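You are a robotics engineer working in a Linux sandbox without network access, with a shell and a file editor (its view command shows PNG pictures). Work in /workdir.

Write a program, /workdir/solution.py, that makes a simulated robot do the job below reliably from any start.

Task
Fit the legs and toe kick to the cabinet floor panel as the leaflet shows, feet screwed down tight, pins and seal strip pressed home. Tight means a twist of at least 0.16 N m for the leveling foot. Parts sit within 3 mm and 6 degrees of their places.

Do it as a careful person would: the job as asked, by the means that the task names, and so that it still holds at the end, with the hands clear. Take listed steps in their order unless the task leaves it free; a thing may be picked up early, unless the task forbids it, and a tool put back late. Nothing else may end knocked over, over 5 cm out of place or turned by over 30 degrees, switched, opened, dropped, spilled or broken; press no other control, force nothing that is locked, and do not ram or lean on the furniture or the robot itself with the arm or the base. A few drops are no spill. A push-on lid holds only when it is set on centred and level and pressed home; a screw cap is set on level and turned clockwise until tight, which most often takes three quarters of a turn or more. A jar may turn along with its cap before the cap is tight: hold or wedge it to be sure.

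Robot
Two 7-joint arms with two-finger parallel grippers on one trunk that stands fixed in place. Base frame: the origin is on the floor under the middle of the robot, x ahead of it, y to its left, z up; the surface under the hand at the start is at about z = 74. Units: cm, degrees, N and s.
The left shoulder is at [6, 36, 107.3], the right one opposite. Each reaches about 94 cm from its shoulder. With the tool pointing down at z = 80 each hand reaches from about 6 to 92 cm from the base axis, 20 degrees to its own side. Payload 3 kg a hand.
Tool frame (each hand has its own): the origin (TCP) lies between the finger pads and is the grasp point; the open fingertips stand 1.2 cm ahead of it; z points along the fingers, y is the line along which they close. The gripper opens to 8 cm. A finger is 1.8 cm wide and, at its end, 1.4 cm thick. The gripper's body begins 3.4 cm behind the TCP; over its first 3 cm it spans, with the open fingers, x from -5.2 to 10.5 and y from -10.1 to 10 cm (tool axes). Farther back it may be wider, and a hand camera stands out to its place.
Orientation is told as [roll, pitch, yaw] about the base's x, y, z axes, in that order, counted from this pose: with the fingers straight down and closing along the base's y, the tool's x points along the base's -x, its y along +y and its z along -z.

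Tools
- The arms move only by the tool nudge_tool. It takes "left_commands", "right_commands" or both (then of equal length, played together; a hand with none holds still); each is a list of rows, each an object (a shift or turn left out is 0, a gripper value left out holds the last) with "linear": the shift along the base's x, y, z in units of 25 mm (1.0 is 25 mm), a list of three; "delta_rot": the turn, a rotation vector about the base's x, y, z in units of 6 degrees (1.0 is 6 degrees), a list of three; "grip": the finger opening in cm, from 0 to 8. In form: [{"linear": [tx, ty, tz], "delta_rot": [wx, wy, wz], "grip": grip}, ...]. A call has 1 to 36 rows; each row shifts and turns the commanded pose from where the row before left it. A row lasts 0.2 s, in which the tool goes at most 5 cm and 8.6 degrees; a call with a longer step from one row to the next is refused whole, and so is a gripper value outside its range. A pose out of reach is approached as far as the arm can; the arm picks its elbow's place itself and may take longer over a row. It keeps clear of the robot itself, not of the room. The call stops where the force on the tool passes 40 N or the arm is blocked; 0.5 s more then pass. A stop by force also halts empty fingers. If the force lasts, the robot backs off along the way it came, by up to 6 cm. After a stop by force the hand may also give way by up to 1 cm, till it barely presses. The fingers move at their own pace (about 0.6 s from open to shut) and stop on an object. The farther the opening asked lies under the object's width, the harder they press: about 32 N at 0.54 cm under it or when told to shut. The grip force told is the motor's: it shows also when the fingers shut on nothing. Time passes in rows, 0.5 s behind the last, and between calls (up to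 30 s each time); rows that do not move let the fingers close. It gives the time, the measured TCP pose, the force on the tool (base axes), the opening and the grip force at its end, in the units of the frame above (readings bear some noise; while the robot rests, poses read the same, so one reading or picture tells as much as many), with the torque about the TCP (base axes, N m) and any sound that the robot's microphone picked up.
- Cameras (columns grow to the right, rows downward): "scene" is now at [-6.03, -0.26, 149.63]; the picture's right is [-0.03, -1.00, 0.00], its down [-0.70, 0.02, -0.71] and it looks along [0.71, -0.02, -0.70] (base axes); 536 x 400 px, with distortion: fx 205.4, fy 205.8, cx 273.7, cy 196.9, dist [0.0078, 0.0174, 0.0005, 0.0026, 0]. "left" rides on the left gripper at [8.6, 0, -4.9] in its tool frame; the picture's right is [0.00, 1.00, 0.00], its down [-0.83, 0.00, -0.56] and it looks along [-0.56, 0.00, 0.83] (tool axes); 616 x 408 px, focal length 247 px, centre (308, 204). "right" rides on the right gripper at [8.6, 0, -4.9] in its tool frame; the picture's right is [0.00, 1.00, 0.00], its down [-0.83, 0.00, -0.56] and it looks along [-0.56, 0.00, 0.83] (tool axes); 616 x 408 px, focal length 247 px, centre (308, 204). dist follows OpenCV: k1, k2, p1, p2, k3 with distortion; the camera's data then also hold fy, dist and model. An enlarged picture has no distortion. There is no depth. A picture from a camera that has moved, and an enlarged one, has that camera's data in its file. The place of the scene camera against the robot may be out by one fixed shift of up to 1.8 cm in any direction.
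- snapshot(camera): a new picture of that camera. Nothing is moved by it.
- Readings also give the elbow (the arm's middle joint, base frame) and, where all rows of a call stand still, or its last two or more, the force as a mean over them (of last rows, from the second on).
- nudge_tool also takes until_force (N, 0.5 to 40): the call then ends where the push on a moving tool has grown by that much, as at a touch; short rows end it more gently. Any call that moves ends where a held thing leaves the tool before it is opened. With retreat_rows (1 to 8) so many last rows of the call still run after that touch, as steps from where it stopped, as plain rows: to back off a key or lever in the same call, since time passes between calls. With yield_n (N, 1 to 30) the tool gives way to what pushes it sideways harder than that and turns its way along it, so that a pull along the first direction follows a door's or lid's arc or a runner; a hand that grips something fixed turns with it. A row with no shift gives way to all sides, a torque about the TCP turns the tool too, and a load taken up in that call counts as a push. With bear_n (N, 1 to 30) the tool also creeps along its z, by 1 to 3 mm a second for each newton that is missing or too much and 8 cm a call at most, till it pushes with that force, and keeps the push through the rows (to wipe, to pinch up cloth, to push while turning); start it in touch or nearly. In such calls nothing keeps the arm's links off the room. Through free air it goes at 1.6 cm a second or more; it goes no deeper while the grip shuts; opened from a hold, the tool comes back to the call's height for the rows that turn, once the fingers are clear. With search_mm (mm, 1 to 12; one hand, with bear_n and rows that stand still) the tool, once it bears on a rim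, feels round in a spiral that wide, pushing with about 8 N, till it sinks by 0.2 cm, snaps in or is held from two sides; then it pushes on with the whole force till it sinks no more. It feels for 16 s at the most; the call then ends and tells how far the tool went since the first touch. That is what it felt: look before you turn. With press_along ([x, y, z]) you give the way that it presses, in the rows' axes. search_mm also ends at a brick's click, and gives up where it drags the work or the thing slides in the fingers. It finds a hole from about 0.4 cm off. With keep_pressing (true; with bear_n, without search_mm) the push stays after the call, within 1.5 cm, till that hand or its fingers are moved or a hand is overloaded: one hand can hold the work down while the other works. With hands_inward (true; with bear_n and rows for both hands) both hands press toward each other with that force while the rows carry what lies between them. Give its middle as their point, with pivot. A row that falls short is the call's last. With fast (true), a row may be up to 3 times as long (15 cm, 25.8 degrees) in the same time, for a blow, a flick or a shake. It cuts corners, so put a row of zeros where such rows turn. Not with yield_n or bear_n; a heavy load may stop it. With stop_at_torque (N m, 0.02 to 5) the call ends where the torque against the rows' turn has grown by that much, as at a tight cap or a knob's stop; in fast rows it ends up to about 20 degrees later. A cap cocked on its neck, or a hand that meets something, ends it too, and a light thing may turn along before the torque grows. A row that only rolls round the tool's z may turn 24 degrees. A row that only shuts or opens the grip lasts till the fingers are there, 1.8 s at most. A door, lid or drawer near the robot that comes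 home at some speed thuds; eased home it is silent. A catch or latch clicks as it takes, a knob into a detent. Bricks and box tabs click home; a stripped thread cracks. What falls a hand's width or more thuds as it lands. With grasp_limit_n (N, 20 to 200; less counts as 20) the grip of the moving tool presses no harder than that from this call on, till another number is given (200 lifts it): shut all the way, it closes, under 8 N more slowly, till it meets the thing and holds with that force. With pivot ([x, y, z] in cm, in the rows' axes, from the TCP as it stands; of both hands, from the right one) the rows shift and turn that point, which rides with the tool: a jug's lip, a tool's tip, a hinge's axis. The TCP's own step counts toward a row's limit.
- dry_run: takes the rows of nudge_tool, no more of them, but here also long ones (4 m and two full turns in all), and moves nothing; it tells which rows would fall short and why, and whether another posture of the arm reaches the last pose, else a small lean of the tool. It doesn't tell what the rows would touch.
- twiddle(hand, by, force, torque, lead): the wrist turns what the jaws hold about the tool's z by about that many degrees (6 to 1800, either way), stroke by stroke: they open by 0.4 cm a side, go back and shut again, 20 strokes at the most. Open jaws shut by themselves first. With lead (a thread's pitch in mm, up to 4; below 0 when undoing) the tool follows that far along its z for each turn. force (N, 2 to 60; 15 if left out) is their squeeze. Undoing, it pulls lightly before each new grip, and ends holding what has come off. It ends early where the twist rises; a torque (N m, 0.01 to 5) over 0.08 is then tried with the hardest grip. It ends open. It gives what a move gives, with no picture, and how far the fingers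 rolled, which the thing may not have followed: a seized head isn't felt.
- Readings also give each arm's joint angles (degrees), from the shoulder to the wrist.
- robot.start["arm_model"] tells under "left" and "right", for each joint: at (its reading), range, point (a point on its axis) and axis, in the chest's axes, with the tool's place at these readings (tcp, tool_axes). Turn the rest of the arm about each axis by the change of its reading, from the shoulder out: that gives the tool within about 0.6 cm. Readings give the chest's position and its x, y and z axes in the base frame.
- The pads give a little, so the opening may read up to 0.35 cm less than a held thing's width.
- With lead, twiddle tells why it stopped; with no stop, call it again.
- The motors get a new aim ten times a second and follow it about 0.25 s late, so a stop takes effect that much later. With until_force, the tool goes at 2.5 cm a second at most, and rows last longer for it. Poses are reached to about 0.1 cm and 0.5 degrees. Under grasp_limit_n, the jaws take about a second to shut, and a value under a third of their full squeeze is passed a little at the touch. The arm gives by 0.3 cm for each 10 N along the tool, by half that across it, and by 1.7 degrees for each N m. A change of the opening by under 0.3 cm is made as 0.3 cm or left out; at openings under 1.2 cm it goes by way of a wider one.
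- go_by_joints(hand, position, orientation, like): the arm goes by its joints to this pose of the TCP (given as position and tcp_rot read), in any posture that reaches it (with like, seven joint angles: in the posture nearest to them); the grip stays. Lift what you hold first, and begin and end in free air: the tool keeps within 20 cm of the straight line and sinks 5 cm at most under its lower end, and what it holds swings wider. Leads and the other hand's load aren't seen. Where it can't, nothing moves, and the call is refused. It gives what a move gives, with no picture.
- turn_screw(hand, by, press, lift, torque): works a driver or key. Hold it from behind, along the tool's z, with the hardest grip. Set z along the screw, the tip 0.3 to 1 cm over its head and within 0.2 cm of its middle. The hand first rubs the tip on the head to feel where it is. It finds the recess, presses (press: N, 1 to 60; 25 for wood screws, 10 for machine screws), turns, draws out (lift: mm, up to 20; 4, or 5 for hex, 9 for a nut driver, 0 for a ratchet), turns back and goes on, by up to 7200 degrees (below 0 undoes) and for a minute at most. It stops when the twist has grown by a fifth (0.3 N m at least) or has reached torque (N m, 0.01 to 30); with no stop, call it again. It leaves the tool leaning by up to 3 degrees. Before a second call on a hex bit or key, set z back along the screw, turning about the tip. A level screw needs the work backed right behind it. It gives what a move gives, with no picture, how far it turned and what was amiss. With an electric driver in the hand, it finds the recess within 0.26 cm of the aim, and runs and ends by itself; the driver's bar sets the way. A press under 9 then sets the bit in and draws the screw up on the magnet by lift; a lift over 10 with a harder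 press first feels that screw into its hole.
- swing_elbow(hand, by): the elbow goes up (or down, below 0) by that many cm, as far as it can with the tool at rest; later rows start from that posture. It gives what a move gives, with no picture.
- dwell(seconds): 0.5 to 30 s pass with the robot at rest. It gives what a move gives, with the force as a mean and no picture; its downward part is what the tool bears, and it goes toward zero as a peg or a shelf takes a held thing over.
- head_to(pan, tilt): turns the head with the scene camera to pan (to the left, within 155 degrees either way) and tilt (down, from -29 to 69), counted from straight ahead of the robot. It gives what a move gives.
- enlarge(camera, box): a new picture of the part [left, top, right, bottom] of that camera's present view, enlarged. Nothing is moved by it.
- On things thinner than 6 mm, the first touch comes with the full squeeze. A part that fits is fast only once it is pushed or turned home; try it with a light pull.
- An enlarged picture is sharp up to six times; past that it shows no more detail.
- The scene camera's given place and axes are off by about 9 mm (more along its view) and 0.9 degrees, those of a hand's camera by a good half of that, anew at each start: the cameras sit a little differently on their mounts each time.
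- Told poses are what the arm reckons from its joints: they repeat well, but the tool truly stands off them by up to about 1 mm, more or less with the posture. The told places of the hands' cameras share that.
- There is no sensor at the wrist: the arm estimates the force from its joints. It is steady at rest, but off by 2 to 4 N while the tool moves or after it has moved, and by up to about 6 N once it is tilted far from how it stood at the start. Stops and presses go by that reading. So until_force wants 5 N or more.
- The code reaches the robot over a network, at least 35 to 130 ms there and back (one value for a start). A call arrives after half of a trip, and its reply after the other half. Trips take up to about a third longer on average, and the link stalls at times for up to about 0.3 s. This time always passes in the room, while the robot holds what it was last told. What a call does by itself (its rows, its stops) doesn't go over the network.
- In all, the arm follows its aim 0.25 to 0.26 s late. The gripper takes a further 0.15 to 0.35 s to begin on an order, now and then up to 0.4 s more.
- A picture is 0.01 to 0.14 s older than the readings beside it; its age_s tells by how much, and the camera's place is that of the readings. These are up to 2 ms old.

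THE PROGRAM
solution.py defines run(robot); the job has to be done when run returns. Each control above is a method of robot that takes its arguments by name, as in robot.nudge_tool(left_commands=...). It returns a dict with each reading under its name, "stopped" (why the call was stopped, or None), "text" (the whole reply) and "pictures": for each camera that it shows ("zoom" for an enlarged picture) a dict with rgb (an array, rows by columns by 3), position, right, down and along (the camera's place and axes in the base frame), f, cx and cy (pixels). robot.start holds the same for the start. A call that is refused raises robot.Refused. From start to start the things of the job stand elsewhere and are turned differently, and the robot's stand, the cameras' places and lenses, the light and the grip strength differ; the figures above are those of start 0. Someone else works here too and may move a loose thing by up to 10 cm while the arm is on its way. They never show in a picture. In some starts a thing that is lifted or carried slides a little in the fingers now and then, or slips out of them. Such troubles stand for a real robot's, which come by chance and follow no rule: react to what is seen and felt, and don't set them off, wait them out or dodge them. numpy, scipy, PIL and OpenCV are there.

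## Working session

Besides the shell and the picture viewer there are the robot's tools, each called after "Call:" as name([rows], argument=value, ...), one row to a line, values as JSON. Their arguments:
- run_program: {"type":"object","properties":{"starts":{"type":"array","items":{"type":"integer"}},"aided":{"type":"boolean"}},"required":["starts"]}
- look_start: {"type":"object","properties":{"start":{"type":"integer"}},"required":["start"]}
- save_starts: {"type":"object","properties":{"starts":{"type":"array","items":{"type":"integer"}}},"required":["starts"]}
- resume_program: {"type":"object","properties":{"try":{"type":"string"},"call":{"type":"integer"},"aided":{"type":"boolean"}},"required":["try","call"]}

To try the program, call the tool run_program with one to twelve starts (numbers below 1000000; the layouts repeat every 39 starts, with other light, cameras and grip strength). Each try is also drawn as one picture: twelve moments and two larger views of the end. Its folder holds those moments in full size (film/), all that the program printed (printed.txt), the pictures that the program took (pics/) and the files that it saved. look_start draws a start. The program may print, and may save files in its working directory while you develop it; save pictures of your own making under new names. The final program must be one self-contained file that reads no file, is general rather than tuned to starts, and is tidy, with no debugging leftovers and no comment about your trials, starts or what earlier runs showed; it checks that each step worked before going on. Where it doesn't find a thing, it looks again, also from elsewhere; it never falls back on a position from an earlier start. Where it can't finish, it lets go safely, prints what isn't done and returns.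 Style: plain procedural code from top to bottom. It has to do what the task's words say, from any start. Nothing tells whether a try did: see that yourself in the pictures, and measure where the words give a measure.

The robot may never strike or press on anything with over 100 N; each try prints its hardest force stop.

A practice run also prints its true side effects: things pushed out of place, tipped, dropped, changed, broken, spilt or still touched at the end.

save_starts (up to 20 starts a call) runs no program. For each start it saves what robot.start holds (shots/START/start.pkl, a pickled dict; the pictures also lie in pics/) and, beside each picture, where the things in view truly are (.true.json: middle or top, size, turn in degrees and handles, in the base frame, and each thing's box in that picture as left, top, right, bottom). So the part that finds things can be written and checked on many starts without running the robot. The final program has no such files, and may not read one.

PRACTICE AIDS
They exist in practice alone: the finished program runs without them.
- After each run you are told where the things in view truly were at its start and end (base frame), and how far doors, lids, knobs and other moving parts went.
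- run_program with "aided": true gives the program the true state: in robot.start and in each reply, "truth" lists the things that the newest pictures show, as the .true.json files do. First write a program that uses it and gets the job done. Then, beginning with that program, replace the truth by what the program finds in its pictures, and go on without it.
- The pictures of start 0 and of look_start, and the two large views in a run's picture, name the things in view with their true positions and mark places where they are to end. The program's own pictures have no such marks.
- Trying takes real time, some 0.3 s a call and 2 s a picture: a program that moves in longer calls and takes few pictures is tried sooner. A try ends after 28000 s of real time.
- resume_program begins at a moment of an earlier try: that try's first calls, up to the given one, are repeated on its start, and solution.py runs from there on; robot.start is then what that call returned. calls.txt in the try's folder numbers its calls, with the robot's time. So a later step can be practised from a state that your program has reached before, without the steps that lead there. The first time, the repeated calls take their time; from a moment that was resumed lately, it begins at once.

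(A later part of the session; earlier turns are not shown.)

```bash
cd /workdir && cat src/c_search.py src/d_arm.py src/dev_hooks.py
```

```text
def direction_maps(view, colour):
    """For 16 directions, how near each pixel is to an edge that leaves the colour that way."""
    if ('edges', colour) not in view['cache']:
        soft = cv2.GaussianBlur(view['rgb'], (0, 0), 0.9)
        slopes = [cv2.Sobel(soft, cv2.CV_32F, *order) / 8 for order in ((1, 0), (0, 1))]
        level = 0.008 + 0.025 * soft.mean(2)
        covered = np.zeros(level.shape, np.uint8)
        for corners in view['fingers']:
            cv2.fillConvexPoly(covered, cv2.convexHull(project(view, corners).astype(np.int32)), 1)
        covered[[0, -1]] = covered[:, [0, -1]] = 1
        maps = []
        for c, s in circle(1, count=16):
            across, along = [((a * slopes[0] + b * slopes[1]) ** 2).mean(2) for a, b in ((c, s), (-s, c))]
            inside = cv2.warpAffine(colour_map(view, colour), np.array([[1, 0, 2 * c], [0, 1, 2 * s]]),
                                    level.shape[::-1])
            strength = cv2.dilate((inside * across / (across + 5 * along + level ** 2)).astype(np.float32),
                                  np.ones((3, 3)))
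            maps.append(np.where(covered, 0.3, strength))
        view['cache']['edges', colour] = np.array(maps)
    return view['cache']['edges', colour]


def at_pixels(image, pixels, *first):
    height, width = image.shape[-2:]
    pixels = np.rint(pixels).astype(int)
    return image[(*first, pixels[..., 1].clip(0, height - 1), pixels[..., 0].clip(0, width - 1))]


def guesses(kind, views, region, poses, count):
    """Slides the part, in each of the poses, over a region (x0, x1, y0, y1); gives the likeliest places."""
    model = MODELS[kind]
    pitch = np.clip(0.12 * model['radius'], 0.25, 0.45)
    grid = np.mgrid[region[0]:region[1]:pitch, region[2]:region[3]:pitch, 0:1].reshape(3, -1).T
    near = [cv2.dilate(cv2.blur(colour_map(view, model['colour']), (4, 4)),
                       np.ones((25, 25) if kind == 'clip' else (5, 5))) for view in views]
    found, tiles = [], {}
    for pose in poses:
        middle = apply(pose, model['middle'])
        key = tuple(middle.round(1))
        if key not in tiles:
            votes = 0
            for view, image in zip(views, near):
                pixels = project(view, grid + middle)
                votes += np.where(in_picture(view, pixels), np.where(at_pixels(image, pixels) > 0.5, 1, -1), 0)
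            cells = grid[votes > 0]
            tile = (cells[:, :2] // 7) @ [1000, 1]
            tiles[key] = [cells[tile == t] for t in np.unique(tile)]
        for cells in tiles[key]:
            centre, score = cells.mean(0), 0
            for view in views:
                points, _, normal, weight, rim = contour(model, shift(*centre) @ pose, dict(view, blockers=[]))
                total = np.cumsum(weight * rim)
                if len(total) == 0 or total[-1] < 3:
                    score += np.full(len(cells), 0.3)
                    continue
                picks = np.searchsorted(total, total[-1] * (np.arange(40) + 0.5) / 40)
                bins = np.rint(np.arctan2(normal[picks, 1], normal[picks, 0]) * 8 / np.pi).astype(int) % 16
                pixels = project(view, points[picks] + (cells - centre)[:, None])
                score += at_pixels(direction_maps(view, model['colour']), pixels, bins).mean(1)
            for _ in range(3):
                k = score.argmax()
                found.append((score[k] / len(views), shift(*cells[k]) @ pose))
                score[norm(cells - cells[k], axis=1) < 2] = 0
    chosen = []
    for score, pose in sorted(found, key=lambda f: -f[0]):
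        middle = apply(pose, model['middle'])
        rivals = [other for other in chosen if norm(apply(other, model['middle']) - middle) < 2]
        if score > 0.25 and len(chosen) < count and len(rivals) < 6:
            chosen.append(pose)
    return chosen


# ---------------------------------------------------------------- the hands and the room round them

STATE = dict(robot=None, reading=None, things=[], held={}, bias={}, offset={}, mount={}, cast={})
DOWN = np.diag([-1.0, 1.0, -1.0, 1.0])
MOUNT = np.array([[0, -0.8266, -0.5628, 8.6], [1, 0, 0, 0], [0, -0.5628, 0.8266, -4.9], [0, 0, 0, 1]])
SIDE, OTHER = dict(left=1, right=-1), dict(left='right', right='left')


def slab(outline, half_width):
    return np.array([[x, y, z] for x, z in outline for y in (-half_width, half_width)], float)


# The hand's body, camera, rear box and wrist in the tool frame, each a little larger than it is.
HAND_BODY = [slab([(-3.0, -3.2), (3.0, -3.2), (3.2, -10), (-3.2, -10)], 10.6),
             slab([(8.55, -4.0), (10.8, -6.5), (9.0, -8.2), (2.8, -9), (2.8, -5)], 2.5),
             slab([(-5.4, -4.3), (-2.8, -4.3), (-2.8, -9), (-5.4, -9)], 2.5),
             np.array([[*p, z] for p in circle(6.7, count=8) for z in (-9.5, -28)])]
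HAND_PLANES = [planes_of(corners) for corners in HAND_BODY]


def finger_pieces(opening):
    sections = [[(1.2, 0, 1.45), (-1.0, 0, 1.65)], [(-1.0, 0.4, 1.75), (-3.4, 0.3, 2.8)]]
    return [np.array([[x, side * (opening / 2 + y), z] for x in (-0.92, 0.92) for z, *ys in rows for y in ys])
            for side in (-1, 1) for rows in sections]


def hand_shape(opening, load=None):
    """Corners and solids of a hand, with the thing that it holds."""
    pieces = finger_pieces(opening)
    if load:
        pieces += [apply(load['grip'], corners) for corners in MODELS[load['kind']]['pieces']]
    return np.vstack(HAND_BODY + pieces), HAND_PLANES + [planes_of(corners) for corners in pieces]


def things(kind=None, **features):
    return [t for t in STATE['things']
            if kind in (None, t['kind']) and all(t.get(name) == value for name, value in features.items())]


def middle_of(thing):
    return apply(thing['pose'], MODELS[thing['kind']]['middle'])


def others(*left_out):
    """All things that stand on the bench, but for those named."""
    return [t for t in things() if not any(t is u for u in [*left_out, *STATE['held'].values()])]


def solids_of(standing):
    return [(middle_of(t), MODELS[t['kind']]['radius'], placed_solids(MODELS[t['kind']]['solids'], t['pose']))
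            for t in standing]


def room_of(standing):
    """What a hand can run into: points on these things' edges, and their solids."""
    points = [apply(t['pose'], MODELS[t['kind']]['skin']) for t in standing]
    return np.vstack([np.zeros((0, 3)), *points]), solids_of(standing)


def clearance(pose, shape, room):
    """The gap, up to 2 cm, between a hand at this pose and the room."""
    corners = apply(pose, shape[0])
    low, high = corners.min(0) - 2, corners.max(0) + 2
    gap = min(2.0, corners[:, 2].min() - TABLE)
    points = apply(inv(pose), room[0][((room[0] > low) & (room[0] < high)).all(1)])
    for planes in shape[1] if len(points) else []:
        gap = min(gap, (planes[:, :3] @ points.T + planes[:, 3:]).max(0).min())
    for middle, radius, solids in room[1]:
        near = corners[norm(corners - middle, axis=1) < radius + 2]
        for planes in solids if len(near) else []:
            gap = min(gap, (planes[:, :3] @ near.T + planes[:, 3:]).max(0).min())
    return gap


def wrist_state(hand, pose):
    """For a tool pose: how much reach is to spare, and the angle of the last joint."""
    x, y, z = apply(inv(pose), [6.0, 36.0 * SIDE[hand], 107.3]) + [0, 0, 20.7]
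    return 71.9 - np.hypot(np.hypot(x, y) - 8.8, z), wrap(SIDE[hand] * heading([x, y]) + 45) - 45


def strain(hand, pose):
    """How near a tool pose is to the arm's limits: 0 is easy, and more than 9 cannot be done."""
    reach, roll = wrist_state(hand, pose)
    if reach < 0.15 or not -195 < roll < 108 or pose[2, 2] > -0.55:
        return 99.0
    return 0.6 * max(0, 1 - reach / 1.5) + max(0, abs(roll + 45) - 125) / 40


# ---------------------------------------------------------------- moving

def call(name, **arguments):
    reply = getattr(STATE['robot'], name)(**arguments)
    if 'left_position' in reply:
        STATE['reading'] = reply
    dev_call(name, arguments, reply)  #DEV
    return reply


def read(hand, what):
    return np.array(STATE['reading'][f'{hand}_{what}'], float)


def tool(hand):
    pose = shift(*(read(hand, 'position') + STATE['bias'][hand] + STATE['offset'][hand]))
    pose[:3, :3] = Rotation.from_euler('xyz', read(hand, 'tcp_rot'), degrees=True).as_matrix()
    return pose @ DOWN


def posture(position, yaw, tilt=(0, 0, 0)):
    """The pose of a tool that points down, is turned by yaw and then leaned by a rotation vector."""
    return shift(*position) @ turn(*tilt) @ turn(z=yaw) @ DOWN


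def numbers_of(hand, pose, roll=None):
    """Position, yaw and lean of a tool pose, with the yaw unwound as the last joint's range demands."""
    tilt = unit(np.cross(-UP, pose[:3, 2])) * (180 - lean_of(pose))
    yaw = heading((turn(*-tilt) @ pose @ DOWN)[:3, 0])
    roll = wrist_state(hand, pose)[1] if roll is None else roll
    about = heading(pose[:2, 3] - [6.0, 36.0 * SIDE[hand]]) + SIDE[hand] * roll
    return np.r_[pose[:3, 3], about + wrap(yaw - about), tilt]


def here(hand):
    return numbers_of(hand, tool(hand), read(hand, 'joint angles')[6])


def between(start, end, pace):
    """Poses from one set of numbers to another, a row apart, starting and ending gently."""
    change = end - start
    length = max(norm(change[:3]) / pace, (abs(change[3]) + norm(change[4:])) / 8, 0.1)
    ease = [1 / 3, 2 / 3] if length > 2 and pace > 1 else []
    shares = np.cumsum([*ease, *np.ones(int(np.ceil(length - len(ease)))), *ease[::-1]])
    return [posture(n[:3], n[3], n[4:]) for n in start + np.outer(shares / shares[-1], change)]


def rows_for(start, poses):
    return [dict(linear=list((b[:3, 3] - a[:3, 3]) / 2.5), delta_rot=list(rotation_of(b @ inv(a)) / 6))
            for a, b in zip([start, *poses], poses)]


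def play(hand, rows, **options):
    """Plays rows for one hand and tells why they were stopped, if they were. A lost load raises."""
    for first in range(0, len(rows), 36):
        stopped = call('nudge_tool', **{f'{hand}_commands': rows[first:first + 36]}, **options)['stopped']
        load = STATE['held'].get(hand)
        if load and ('left the tool' in (stopped or '') or read(hand, 'opening') < load['width'] - 0.6):
            load.update(pose=tool(hand) @ load['grip'], state='lost')
            del STATE['held'][hand]
            raise RuntimeError(f"the {load['kind']} slipped out of the fingers")
        if stopped:
            return stopped
    return None


def glide(hand, target, pace=3.5, grip=None, **options):
    """Goes straight to a pose; pace is in cm a row."""
    start = here(hand)
    end = numbers_of(hand, target)
    if abs(wrap(end[3] - start[3])) < 15:
        end[3] = start[3] + wrap(end[3] - start[3])
    rows = rows_for(tool(hand), between(start, end, pace))
    if grip is not None:
        rows[0]['grip'] = grip
    return play(hand, rows, **options)


def error_of(hand, target):
    now = tool(hand)
    return max(norm(target[:3, 3] - now[:3, 3]), 0.2 * norm(rotation_of(target @ inv(now))))


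def step_to(hand, target, pace, **options):
    """A short, exact move. Turns smaller than the play in the joints are left out."""
    now = tool(hand)
    if norm(rotation_of(target @ inv(now))) > 0.6:
        return glide(hand, target, pace, **options)
    count = int(np.ceil(norm(target[:3, 3] - now[:3, 3]) / pace + 1e-6))
    return play(hand, [dict(linear=list((target[:3, 3] - now[:3, 3]) / count / 2.5))] * count, **options)


def settle(hand, target, within):
    """Corrects what is left between the tool and a pose near it."""
    for _ in range(2):
        if error_of(hand, target) > within:
            step_to(hand, target, 1.0)
    return error_of(hand, target) < max(2 * within, 0.3)


def set_grip(hand, opening):
    play(hand, [dict(grip=float(opening))])
    return float(read(hand, 'opening'))


def travel(hand, target, grip=None):
    """Goes up, across and down to a pose, as low as the things on the bench allow."""
    shape = hand_shape(max(read(hand, 'opening'), grip or 0), STATE['held'].get(hand))
    room = room_of(others())
    start, end = here(hand), numbers_of(hand, target)
    level = max(start[2], end[2])
    while True:
        over = [np.r_[n[:2], level, n[3:]] for n in (start, end)]
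        if level > 104 or all(clearance(pose, shape, room) > 0.9 for pose in between(*over, 1.2)):
            break
        level += 0.7
    legs = [between(a, b, 3.5) for a, b in zip([start, *over], [*over, end]) if norm(a - b) > 0.01]
    rows = rows_for(tool(hand), sum(legs, []))
    if grip is not None and rows:
        rows[len(legs[0]) if level > start[2] + 0.01 and len(legs) > 1 else 0]['grip'] = grip
    stopped = play(hand, rows)
    if not settle(hand, target, 0.4):
        raise RuntimeError(f'the {hand} hand did not get where it was sent ({stopped})')


def arm_can(hand, targets):
    """Asks the robot whether the arm can go through these poses from where it is."""
    stops = [here(hand), *(numbers_of(hand, target) for target in targets)]
    numbers = np.vstack([np.linspace(a, b, 9)[1:] for a, b in zip(stops, stops[1:])])
    rows = rows_for(tool(hand), [posture(n[:3], n[3], n[4:]) for n in numbers])
    reply = call('dry_run', **{f'{hand}_commands': rows})
    log('dry', reply['text'])  #DEV
    return f'{hand} hand would fall short' not in reply


def rest_pose(hand):
    return posture([48, 38 * SIDE[hand], 103], 0)


def withdraw(hand):
    if error_of(hand, rest_pose(hand)) > 3:
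        travel(hand, rest_pose(hand))


# ---------------------------------------------------------------- looking

def camera_of(picture):
    camera = shift(*picture['position'])
    camera[:3, :3] = Rotation.from_matrix(np.array([picture[k] for k in ('right', 'down', 'along')]).T).as_matrix()
    return camera


def look(hand, points=None):
    """A view from a hand's camera; with points, the part of it round them, enlarged."""
    if points is None:
        picture = call('snapshot', camera=hand)['pictures'][hand]
    else:
        lens = dict(camera=tool(hand) @ MOUNT @ STATE['mount'][hand], f=247.0, centre=np.array([308, 204]))
        pixels = project(lens, points)
        low, high = pixels.min(0) - 14, pixels.max(0) + 14
        half = np.array([308, 204]) * np.clip(((high - low) / [616, 408]).max(), 0.33, 0.99)
        centre = np.clip((low + high) / 2, half, [616, 408] - half)
        picture = call('enlarge', camera=hand, box=[int(v) for v in (*centre - half, *centre + half)])
        picture = picture['pictures']['zoom']
    told = camera_of(picture)
    if hand not in STATE['cast']:
        colours = cv2.blur(picture['rgb'], (5, 5)).reshape(-1, 3).astype(float)
        STATE['cast'][hand] = np.median(colours[colours[:, 2] >= np.percentile(colours[:, 2], 88)], 0)
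    pose = shift(*STATE['offset'][hand]) @ told @ inv(MOUNT)
    fingers = [apply(pose, corners) for corners in finger_pieces(read(hand, 'opening'))]
    view = make_view(picture, pose @ MOUNT @ STATE['mount'][hand], STATE['cast'][hand], fingers)
    view.update(tool=pose, told=told)
    dev_view(hand, picture, view)  #DEV
    return view


def viewpoint(hand, point, yaw, pitch, distance):
    """A tool pose from which the camera looks at a point, drawn back as far as the arm's reach demands."""
    pose = posture([0, 0, 0], yaw) @ turn(y=pitch)
    pose = shift(*(point - apply(pose @ MOUNT, [0, 0, distance]))) @ pose
    while wrist_state(hand, pose)[0] < 1.5 and pose[0, 3] > 40:
        pose = shift(*unit(np.r_[[6.0, 36.0 * SIDE[hand]] - pose[:2, 3], 0])) @ pose
    return pose


DEV = dict(log=open('log.txt', 'w'), views=0, calls=0, truth={}, save=True)  #DEV
np.set_printoptions(precision=3, suppress=True, linewidth=220)  #DEV
def log(*a):  #DEV
    t = STATE['reading']['time'] if STATE['reading'] else 0  #DEV
    print('[%d %.0f]' % (DEV['calls'], t), *[round(x, 3) if isinstance(x, float) else x for x in a], file=DEV['log'], flush=True)  #DEV
def desc(T): return '%s yaw %.1f lean %.1f' % (T[:3, 3].round(2), heading(T[:3, 0]), lean_of(T))  #DEV
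def dev_call(name, arguments, reply):  #DEV
    DEV['calls'] += 1  #DEV
    if 'truth' in reply: DEV['truth'] = reply['truth']  #DEV
    if name in ('nudge_tool', 'twiddle', 'dwell'):  #DEV
        hand = arguments.get('hand') or ('left' if 'left_commands' in arguments else 'right')  #DEV
        extra = {k: str(v).split('; the commanded')[0].replace('the force on the tool changed by as much as was asked', 'FORCE') for k, v in reply.items() if not k.startswith(('left_', 'right_', 'chest', 'head', 'stopped in', 'left joints', 'right joints')) and k not in ('text', 'time', 'pictures', 'truth') and v}  #DEV
        opts = {k: v for k, v in arguments.items() if not k.endswith('commands')}  #DEV
        log('    .', hand[0], len(arguments.get(hand + '_commands', [])), opts or '', tool(hand)[:3, 3].round(2), read(hand, 'tcp_rot'), 'F', read(hand, 'contact_force'), 'g', read(hand, 'opening'), read(hand, 'finger_force'), extra or '')  #DEV
def dev_view(hand, picture, view):  #DEV
    DEV['views'] += 1; view['id'] = DEV['views']  #DEV
    log('    view', view['id'], hand, picture['f'])  #DEV
    if DEV['save']: pickle.dump(dict(picture=dict(picture, rgb=cv2.imencode('.png', picture['rgb'])[1]), camera=view['camera'], cast=STATE['cast'][hand], fingers=view['fingers'], tool=view['tool'], told=view['told'], truth=DEV['truth'], things=[dict(kind=t['kind'], pose=t['pose'], state=t['state']) for t in things()]), open('v%03d.pkl' % view['id'], 'wb'))  #DEV
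def checkpoint(name):  #DEV
    log('CHECKPOINT', name, 'call', DEV['calls'])  #DEV
    pickle.dump(({k: v for k, v in STATE.items() if k not in ('robot', 'reading')}, DEV['calls']), open('cp_%s.pkl' % name, 'wb'))  #DEV
```

```bash
cd /workdir && cat src/e_find.py src/f_plan.py
```

```text
def add(kind, pose, state='loose'):
    STATE['things'].append(dict(kind=kind, pose=pose, state=state))
    return STATE['things'][-1]


def standing_poses(kind, level, yaws):
    return [shift(z=level) @ turn(z=yaw) @ resting(kind, (0, 0, -1)) for yaw in yaws]


def search_panel(view):
    poses = standing_poses('panel', TABLE, np.arange(-30, 31, 2.0))
    fits = [fit('panel', pose, [view], [0.5, 0.5, 0.6, 0.6, 0.6, 1])
            for pose in guesses('panel', [view], (52, 90, -18, 18), poses, 8)]
    return max(fits, key=lambda f: f[1], default=(None, 0.0))


def calibrate(hand):
    """Finds how the camera truly sits on the hand, from views of the panel at several turns of the wrist."""
    marks = np.array([[x, y, 0] for x, y in BIG_HOLES])
    for spot in ([60, 6], [68, 14], [54, -4]):
        travel(hand, posture([spot[0], spot[1] * SIDE[hand], 99], 0), 8)
        STATE['cast'].pop(hand, None)
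        view = look(hand)
        panel, score = search_panel(view)
        log('panel first', score)  #DEV
        if score < 0.5:
            continue
        seen = [(view['told'], apply(inv(view['camera']) @ panel, marks))]
        values = np.r_[np.zeros(6), panel[:3, 3] - STATE['offset'][hand], heading(panel[:3, 0])]

        def misfit(v):
            mount, holes = shift(*v[:3]) @ turn(*v[3:6]), apply(shift(*v[6:9]) @ turn(z=v[9]), marks)
            return np.r_[np.ravel([apply(told @ mount, points) - holes for told, points in seen]), 0.05 * v[:6]]

        for yaw, pitch in ((45, 0), (0, -18), (-70, 0), (-95, 30), (-160, 28), (-160, 0)):
            aim = panel[:3, 3] + [-3, 2 * SIDE[hand], 0]
            travel(hand, viewpoint(hand, aim, yaw * SIDE[hand], pitch, 28))
            view = look(hand)
            pose, score = fit('panel', panel, [view], [0.5, 0.5, 0.4, 0.5, 0.5, 0.7])
            log('panel view', yaw, pitch, round(score, 2), read(hand, 'joint angles'))  #DEV
            if score > 0.45:
                seen.append((view['told'], apply(inv(view['camera']) @ pose, marks)))
                values = least_squares(misfit, values, loss='soft_l1', f_scale=0.05).x
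                STATE['mount'][hand] = shift(*values[:3]) @ turn(*values[3:6])
                panel = shift(*(values[6:9] + STATE['offset'][hand])) @ turn(z=values[9])
        errors = abs(misfit(values)[:-6]).reshape(len(seen), -1).mean(1)
        log('calibration', hand, values, errors)  #DEV
        if (errors < 0.08).sum() >= 6:
            known = things('panel') or [add('panel', shift(z=TABLE + 1.8 - panel[2, 3]) @ panel, 'fixed')]
            offset = known[0]['pose'][:3, 3] - values[6:9]
            STATE['offset'][hand] = offset if norm(offset[:2]) < 0.8 else offset * UP
            return
    raise RuntimeError('the panel was not found')


def blockers_for(*parts):
    """The other things that can hide these parts."""
    return solids_of([t for t in things() if t['state'] != 'lost' and not any(t is part for part in parts)])


def overlaps(kind, pose, standing):
    """Whether a part at this pose would take up room that another part has."""
    points = apply(pose, 0.8 * MODELS[kind]['skin'] + 0.2 * MODELS[kind]['middle'])
    return any(((planes[:, :3] @ points.T + planes[:, 3:]).max(0) < 0).mean() > 0.12
               for t in standing if t['kind'] in GRASPS and t['state'] != 'lost'
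               for planes in placed_solids([planes_of(MODELS[t['kind']]['corners'])], t['pose']))


def discover(kind, views, region, poses, wanted, tilt=0.3):
    """Looks for parts of a kind that are not yet known, and adds up to so many of them."""
    doubt = [0.25, 0.25, 0.07 + 0.03 * tilt, tilt, tilt, max(min(15 / MODELS[kind]['radius'], 5), tilt)]
    trials = [pose for pose in guesses(kind, views, region, poses, 60) if not overlaps(kind, pose, things())]
    found = []
    while trials and len(found) < wanted:
        blockers = blockers_for()
        fits = sorted((fit(kind, pose, views, doubt, blockers) for pose in trials[:14]), key=lambda f: -f[1])
        pose, score = max([fit(kind, pose, views, doubt, blockers) for pose, _ in fits[:3]] + fits[:1],
                          key=lambda f: f[1])
        log('discover', kind, desc(pose), score, len(trials))  #DEV
        if score < SURE or overlaps(kind, pose, things()):
            trials = trials[14:]
            continue
        found.append(add(kind, pose))
        trials = [pose for pose in trials if not overlaps(kind, pose, found)]
    return found


SURE = 0.4


def views_of(hand, point, turns):
    views = []
    withdraw(OTHER[hand])
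    for ahead, yaw, pitch in turns:
        travel(hand, viewpoint(hand, point + [ahead, 0, 0], yaw * SIDE[hand], pitch, 31), 8)
        views.append(look(hand))
    return views


# For each hand: its kinds of part, how many, how high their lowest points stand, and their likely turns.
STOCK = dict(left=[('socket', 4, 1.5, range(0, 360, 12)), ('pin', 4, 0.8, [0]), ('leg', 4, 0, range(0, 90, 15))],
             right=[('foot', 4, 0.6, [0]), ('clip', 2, 0, range(0, 360, 12)),
                    ('seal', 1, 0, np.arange(66, 115, 1.5)), ('board', 1, 0.6, np.arange(66, 115, 1.5))])


def survey(hand):
    """Finds the parts on one hand's side of the bench, and what they stand in; gives the views."""
    side, views = SIDE[hand], []
    for turns in ([(-8, 0, 0), (8, 0, 0), (0, -100, 10)], [(-4, 50, 0), (6, -150, 25)], [(-8, -60, 0), (12, -30, -15)]):
        views += views_of(hand, np.array([74, 31 * side, TABLE + 2]), turns)
        for kind, count, height, yaws in STOCK[hand]:
            if len(things(kind)) < count:
                discover(kind, views[-3:], (48, 102, *sorted([8 * side, 52 * side])),
                         standing_poses(kind, TABLE + height, yaws), count - len(things(kind)))
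        if all(len(things(kind)) == count for kind, count, _, _ in STOCK[hand]):
            return views
    raise RuntimeError(f'not all the parts on the {hand} were found')


def note_fixtures(views):
    """Adds the trays and the board's rest, which lie under their parts, and the leaflet on its stand."""
    sockets, feet = [np.array([t['pose'][:3, 3] for t in things(kind)]) * [1, 1, 0] for kind in ('socket', 'foot')]
    across = np.mean([t['pose'][:3, 1] for t in things('socket')], 0)
    add('socket tray', shift(*sockets.mean(0)) @ turn(z=heading(across)) @ shift(2.8, -1.15, TABLE), 'fixed')
    spokes = feet - feet.mean(0)
    yaw = np.degrees(np.angle(-((spokes[:, 0] + 1j * spokes[:, 1]) ** 4).sum())) / 4
    add('foot tray', shift(*feet.mean(0)) @ turn(z=yaw) @ shift(z=TABLE), 'fixed')
    add('rest', things('board')[0]['pose'] @ shift(z=-0.6), 'fixed')
    poses = [shift(z=TABLE) @ turn(z=yaw) @ resting('leaflet', (0, -1, 0)) for yaw in np.arange(-20, 21, 2.0)]
    fits = [fit('leaflet', pose, views, [0.5, 0.5, 0.1, 0.1, 0.5, 1], blockers_for())
            for pose in guesses('leaflet', views, (92, 112, -25, 25), poses, 10)]
    log('leaflet', [(desc(p), round(s, 2)) for p, s in sorted(fits, key=lambda f: -f[1])[:2]])  #DEV
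    if fits:
        add('leaflet', max(fits, key=lambda f: f[1])[0], 'fixed')


# ---------------------------------------------------------------- choosing a grasp

ANY = range(0, 360, 15)
RING = [a for a in ANY if 50 < a % 180 < 130]

# Where a part may be held: a point in it, its width there, the directions in which the fingers may close
# (from the part's x), and how far above that point the tool's centre may stand. The best come first.
GRASPS = {
    'socket': [((0, 0, 1.6), 4.15, ANY, (0.4, 0.7, 0)), ((0, 0, 0.25), 4.76, (90, 270), (0, 0.5))],
    'pin': [((0, 0, 0.6), 1.5, ANY, (0.8, 0.95)), ((0, 0, 1.0), 1.5, ANY, (0.9, 0))],
    'leg': [((0, 0, 6.2), 3.2, ANY, (0, 0.6)), ((0, 0, 4.8), 3.2, ANY, (0.2,)), ((0, 0, 2.9), 3.2, ANY, (0.2,))],
    'clip': [((0, 0, 0.6), 4.3, RING, (0.85, 1.1, 0)), ((0.575, 0, 0.6), 5.45, (0, 180), (0.85, 1.1, 0))],
    'foot': [((0, 0, 0.7), 4.75, ANY, (0.75, 1.0, 0))],
    'board': [((0, 0, 7.2), 1.6, (0, 180), (0,))],
    'seal': [((0, 0, 0.6), 2.1, (0, 180), (0.85, 1.1))],
}
PITCHES = (0, 12, -12, 24, -24, 34, -34, 41, -41, 45, -45, 49, -49, 54, -54)
HOVER = 4.5


def grasps_of(kind, pose):
    """All ways to hold a part that lies in this pose: cost, the tool's pose in the part's frame, width."""
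    up, options = pose[2, :3], []
    for rank, (centre, width, directions, lifts) in enumerate(GRASPS[kind]):
        level = heading(up) + 90
        start = wrap(level, 15) if abs(up[2]) < 0.99 and len(directions) > 2 else 0
        for direction in directions:
            closing = turn(z=start + direction)[:3, 0]
            if abs(closing @ up) > 0.14:
                continue
            ahead = unit((up @ closing) * closing - up)
            upright = np.eye(4)
            upright[:3, :3] = np.c_[np.cross(closing, ahead), closing, ahead]
            options += [(0.4 * rank + 0.2 * k + abs(pitch) / 25 + 2 * abs(closing @ up),
                         shift(*(centre - lift * ahead)) @ upright @ turn(y=pitch), width)
                        for k, lift in enumerate(lifts) for pitch in PITCHES]
    return sorted(options, key=lambda option: option[0])


def hindrance(hand, pose, opening, room, memo):
    """What it costs to come down to a tool pose with the fingers this far open; more than 9 cannot be done."""
    key = (hand, opening, id(room), (pose.round(2) + 0.0).tobytes())
    if key not in memo:
        cost = max(strain(hand, pose), strain(hand, shift(z=HOVER) @ pose))
        if opening not in memo:
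            memo[opening] = hand_shape(opening)
        gaps = []
        for lift in (0, 1.0, 2.5, HOVER):
            if cost < 9:
                gaps.append(clearance(shift(z=lift) @ pose, memo[opening], room))
                cost += 99 * (gaps[-1] < 0.1)
        memo[key] = cost + (max(0, 1 - min(gaps[1:])) if cost < 9 else 0)
    return memo[key]


def ways_to_take(hand, kind, pose, room, memo):
    """Yields the grasps of a part that the hand can come down to: least cost, cost, grasp, width, opening."""
    alone = room_of([dict(kind=kind, pose=pose)])
    for least, grasp, width in grasps_of(kind, pose):
        for extra, cost in ((1.4, 0), (0.8, 0.5)):
            cost += hindrance(hand, pose @ grasp, width + extra, room, memo)
            if cost < 9 and all(clearance(shift(z=lift) @ pose @ grasp, hand_shape(width + gap), alone) > 0.08
                                for lift, gap in ((0, 0.3), (0, extra), (1.0, extra), (2.5, extra))):
                yield least, least + cost, grasp, width, width + extra
                break


def best_move(hand, takes, pose, goals, room, memo, barred=()):
    """The cheapest grasp and goal (cost, pose of the part) with which a part can be taken and put there."""
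    best = dict(cost=9.0)
    for least, cost, grasp, width, opening in takes:
        if least >= best['cost']:
            break
        roll = wrist_state(hand, pose @ grasp)[1]
        cost += abs(roll - read(hand, 'joint angles')[6]) / 700
        cost += sum(penalty for other, penalty in barred if norm(other - pose @ grasp) < 0.35)
        for index, (extra, goal) in enumerate(goals):
            total = cost + extra + abs(wrist_state(hand, goal @ grasp)[1] - roll) / 500
            if total < best['cost']:
                total += hindrance(hand, goal @ grasp, width + 0.8, room, memo)
            if total < best['cost']:
                best = dict(cost=total, hand=hand, grasp=grasp, width=width, opening=opening, goal=goal, index=index)
    return best if 'hand' in best else None
```

```bash
cd /workdir && cat src/g_steps.py src/x_test2.py
```

```text
# ---------------------------------------------------------------- taking a part and setting it in its place

POCKET_FLOOR = 0.5
# For each kind: the hand that fits it, how far above its place it first meets its mate, and how far
# above its place it may be let go.
FITTING = dict(socket=('left', 1.1, 0), pin=('left', 1.8, 1.0), leg=('left', 1.7, 0), clip=('right', 5.5, 1.6),
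               foot=('right', 2.0, 2.0), board=('right', 2.1, 0), seal=('right', 1.0, 1.0))


def panel():
    return things('panel')[0]


def move_panel(pose):
    """Takes note that the panel, with all that is on it, now lies at this pose."""
    change = pose @ inv(panel()['pose'])
    for thing in [panel(), *things(state='fitted')]:
        thing['pose'] = change @ thing['pose']


def on_panel(kind, corner):
    return things(kind, state='fitted', corner=corner)[0]


def level_pose(pose):
    return shift(*pose[:3, 3]) @ turn(z=heading(pose[:3, 0]))


def place_of(kind, corner):
    """Where a part belongs, from the part that receives it."""
    x, y = BIG_HOLES[corner]
    if kind == 'socket':
        return panel()['pose'] @ shift(x, y) @ turn(z=-90 * np.sign(y))
    if kind in ('pin', 'leg'):
        return level_pose(on_panel('socket', corner)['pose']) @ (shift(TAB, 0, 0.5) if kind == 'pin' else shift(z=POCKET_FLOOR))


def refit(thing, views, doubt, least=0.3):
    """Fits a known thing to views anew; tells whether it was seen there."""
    pose, score = fit(thing['kind'], thing['pose'], views, doubt, blockers_for(thing))
    log('refit', thing['kind'], 'by', (pose[:3, 3] - thing['pose'][:3, 3]), rotation_of(pose @ inv(thing['pose'])).round(1), 'score', score)  #DEV
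    if score < least:
        return False
    if thing['kind'] == 'panel':
        move_panel(level_pose(pose))
    else:
        thing['pose'] = pose
    return True


def refit_held(hand, view):
    """Measures how the held part sits in the fingers. It slides most readily downward, and turns between the pads."""
    part = STATE['held'][hand]
    across = view['tool'][:3, 1]
    axes = np.c_[unit(np.cross(across, UP)), across, np.cross(unit(np.cross(across, UP)), across)]
    pose, score = fit(part['kind'], view['tool'] @ part['grip'], [view], [0.07, 0.05, 0.15, 0.5, 1.0, 2.0], (), axes)
    log('held', part['kind'], 'by', (inv(view['tool']) @ pose)[:3, 3] - part['grip'][:3, 3], rotation_of(inv(view['tool']) @ pose @ inv(part['grip'])).round(1), 'score', score)  #DEV
    if score > 0.25:
        part.update(grip=inv(view['tool']) @ pose, pose=pose)
    return score > 0.25


def choose(part, goals):
    """How to take a part to one of its goals."""
    hand, memo, room = FITTING[part['kind']][0], {}, room_of(others(part))
    barred = part.setdefault('barred', [])
    for _ in range(6):
        move = best_move(hand, ways_to_take(hand, part['kind'], part['pose'], room, memo), part['pose'], goals, room, memo, barred)
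        if move is None:
            break
        poses = [shift(z=HOVER) @ part['pose'] @ move['grasp'], part['pose'] @ move['grasp'], shift(z=HOVER) @ move['goal'] @ move['grasp'], move['goal'] @ move['grasp']]
        log('choose', part['kind'], 'cost', move['cost'], numbers_of(hand, poses[1]).round(1), numbers_of(hand, poses[3]).round(1), 'open', move['opening'])  #DEV
        if max(pose[2, 2] for pose in poses) < -0.98 or arm_can(hand, poses):
            return move
        barred.append((poses[1], 9.0))
    raise RuntimeError(f"no way to take the {part['kind']} was found")


def take(part, move):
    """Looks at a part from just above and, if it lies where it was, takes it and lifts it."""
    hand, before = move['hand'], part['pose']
    withdraw(OTHER[hand])
    travel(hand, shift(z=HOVER) @ before @ move['grasp'], move['opening'])
    if not refit(part, [look(hand)], [0.2, 0.2, 0.07, 0.4, 0.4, min(12 / MODELS[part['kind']]['radius'], 3)]):
        part['state'] = 'lost'
        raise RuntimeError(f"the {part['kind']} is not where it was")
    target = part['pose'] @ move['grasp']
    if not (step_to(hand, shift(z=1.6) @ target, 1.0, until_force=12) or step_to(hand, target, 0.5, until_force=10)):
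        pass
    if error_of(hand, target) > 0.3:
        glide(hand, shift(z=HOVER) @ tool(hand))
        raise RuntimeError(f"the fingers met something on their way to the {part['kind']}")
    width = set_grip(hand, 0)
    if not -0.45 < width - move['width'] < 0.25:
        set_grip(hand, move['opening'])
        glide(hand, shift(z=HOVER) @ tool(hand))
        raise RuntimeError(f"the {part['kind']} did not come to lie between the fingers")
    grip = inv(tool(hand)) @ part['pose']
    grip[1, 3] -= (grip @ move['grasp'])[1, 3]
    part.update(grip=grip, width=width, state='held')
    STATE['held'][hand] = part
    glide(hand, shift(z=2.5) @ tool(hand), 0.8)


def let_go(hand, state):
    part = STATE['held'].pop(hand)
    part.update(pose=tool(hand) @ part['grip'], state=state)
    set_grip(hand, part['width'] + 0.9)
    glide(hand, shift(z=HOVER) @ tool(hand), 1.5)


def height_over(hand, goal):
    return (tool(hand) @ STATE['held'][hand]['grip'])[2, 3] - goal[2, 3]


def lower(hand, goal, entry, stop):
    """Lowers the held part into its mate until it is stop above its goal, feeling for the way in if it catches."""
    def over(height):
        return shift(z=height) @ goal @ inv(STATE['held'][hand]['grip'])

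    step_to(hand, over(entry + 0.9), 1.0, until_force=12)
    step_to(hand, over(entry + 0.25), 0.4, until_force=10)
    log('at entry', (tool(hand) @ inv(over(entry + 0.25)))[:3, 3] * 0 + tool(hand)[:3, 3] - over(entry + 0.25)[:3, 3], rotation_of(tool(hand) @ inv(over(0))).round(1))  #DEV
    step_to(hand, over(stop - 0.2), 0.25, until_force=9)
    log('lowered', height_over(hand, goal), tool(hand)[:3, 3] - over(0)[:3, 3])  #DEV
    if height_over(hand, goal) > max(stop, entry - 0.5):
        play(hand, [{}] * 5, bear_n=10, search_mm=4, press_along=[0, 0, -1])
        log('searched', height_over(hand, goal), tool(hand)[:3, 3] - over(0)[:3, 3])  #DEV
    return height_over(hand, goal)


def variants(kind, place):
    return [place @ turn(z=yaw) for yaw in range(0, 360, SYMMETRY[kind] or 15)]


def set_in(part, corner):
    kind = part['kind']
    _, entry, early = FITTING[kind]
    move = choose(part, [(0, shift(z=early) @ place) for place in variants(kind, place_of(kind, corner))])
    take(part, move)
    hand = move['hand']
    goal = variants(kind, place_of(kind, corner))[move['index']]
    travel(hand, shift(z=entry + 2.0) @ goal @ inv(part['grip']))
    view = look(hand)
    refit_held(hand, view)
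    refit(panel(), [view], [0.15, 0.15, 0.08, 0.01, 0.01, 0.5])
    if kind != 'socket':
        refit(on_panel('socket', corner), [view], [0.06, 0.06, 0.04, 0.1, 0.1, 1.0])
    goal = variants(kind, place_of(kind, corner))[move['index']]
    left = lower(hand, goal, entry, early)
    part['corner'] = corner
    let_go(hand, 'fitted')
    return left


def truth_of(part):  #DEV
    c = middle_of(part); T = DEV['truth']
    return min(T, key=lambda t: norm(np.array(t['centre']) - c)) if T else None


def begin(robot):
    STATE.update(robot=robot, reading=robot.start)
    for hand in HANDS:
        STATE['bias'][hand] = (camera_of(robot.start['pictures'][hand]) @ inv(MOUNT))[:3, 3] - read(hand, 'position')
        STATE['offset'][hand], STATE['mount'][hand] = np.zeros(3), np.eye(4)
    views = []
    for hand in HANDS[::-1]:
        withdraw(OTHER[hand])
        calibrate(hand)
        views += views_of(hand, np.array([88, 8 * SIDE[hand], TABLE + 6]), [(0, 0, -15)]) + survey(hand)[2:3]
    note_fixtures(views)


def pull_panel():
    goal = shift(62.3, panel()['pose'][1, 3] * 0.3 - 0.5, panel()['pose'][2, 3])
    holds = {}
    for hand, corner, yaw in (('left', 0, -90), ('right', 1, -75)):
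        travel(hand, posture(apply(place_of('socket', corner), [0, 0, 2 + HOVER]), yaw), 5.8)
        refit(panel(), [look(hand)], [0.15, 0.15, 0.08, 0.01, 0.01, 0.5])
        holds[hand] = posture(apply(place_of('socket', corner), [0, 0, 2]), yaw)
        step_to(hand, holds[hand], 1.0, until_force=12)
    call('nudge_tool', left_commands=[dict(grip=0)], right_commands=[dict(grip=0)])
    start = panel()['pose']
    yaw = heading(start[:3, 0])
    poses = [shift(*(start[:3, 3] + s * (goal - start)[:3, 3])) @ turn(z=yaw * (1 - s)) @ inv(start) for s in np.linspace(0, 1, 21)[1:]]
    r = call('nudge_tool', **{f'{hand}_commands': rows_for(tool(hand), [p @ tool(hand) for p in poses]) for hand in HANDS})
    log(r['text'])
    move_panel(goal)
    call('nudge_tool', left_commands=[dict(grip=5.6)], right_commands=[dict(grip=5.6)])
    call('nudge_tool', **{f'{hand}_commands': [dict(linear=[0, 0, 0.7])] * 4 for hand in HANDS})
    withdraw('right')
    refit(panel(), [look('left')], [0.3, 0.3, 0.08, 0.01, 0.01, 1])


def nearest(kind):
    return min(things(kind, state='loose'), key=lambda t: t['pose'][0, 3] + 0.3 * abs(t['pose'][1, 3]))


def run(robot):
    t0 = time.time()
    begin(robot)
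    log('real', time.time() - t0)
    checkpoint('survey')
    for corner in (0, 1, 2, 3):
        if corner == 2:
            checkpoint('pull')
            pull_panel()
        part = nearest('socket')
        set_in(part, corner)
        v = look('left')
        refit(panel(), [v], [0.1, 0.1, 0.08, 0.01, 0.01, 0.5])
        refit(part, [v], [0.1, 0.1, 0.1, 0.5, 0.5, 1.5])
        log('RESULT', desc(inv(place_of('socket', corner)) @ part['pose']), truth_of(part))
    call('dwell', seconds=0.5)
    checkpoint('sockets')
    for corner in (0, 1):
        part = nearest('pin')
        set_in(part, corner)
        v = look('left')
        refit(part, [v], [0.1, 0.1, 0.4, 0.5, 0.5, 1.5])
        log('RESULT', desc(inv(place_of('pin', corner)) @ part['pose']), truth_of(part))
        set_grip('left', 0)
        n = here('left')
        top = posture(apply(place_of('pin', corner), [0, 0, 2.4]), n[3])
        step_to('left', shift(z=1.5) @ top, 1.0)
        step_to('left', top, 0.2, until_force=6)
        for f in (10, 20, 30):
            play('left', [{}] * 6, bear_n=f)
            log('pressed', f, tool('left')[2, 3] - top[2, 3])
        glide('left', shift(z=HOVER) @ top)
        set_grip('left', 4)
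        v = look('left')
        refit(part, [v], [0.1, 0.1, 0.4, 0.5, 0.5, 1.5])
        log('RESULT', desc(inv(place_of('pin', corner)) @ part['pose']), truth_of(part))
    call('dwell', seconds=0.5)
    checkpoint('pins')
    log('real', time.time() - t0)
```

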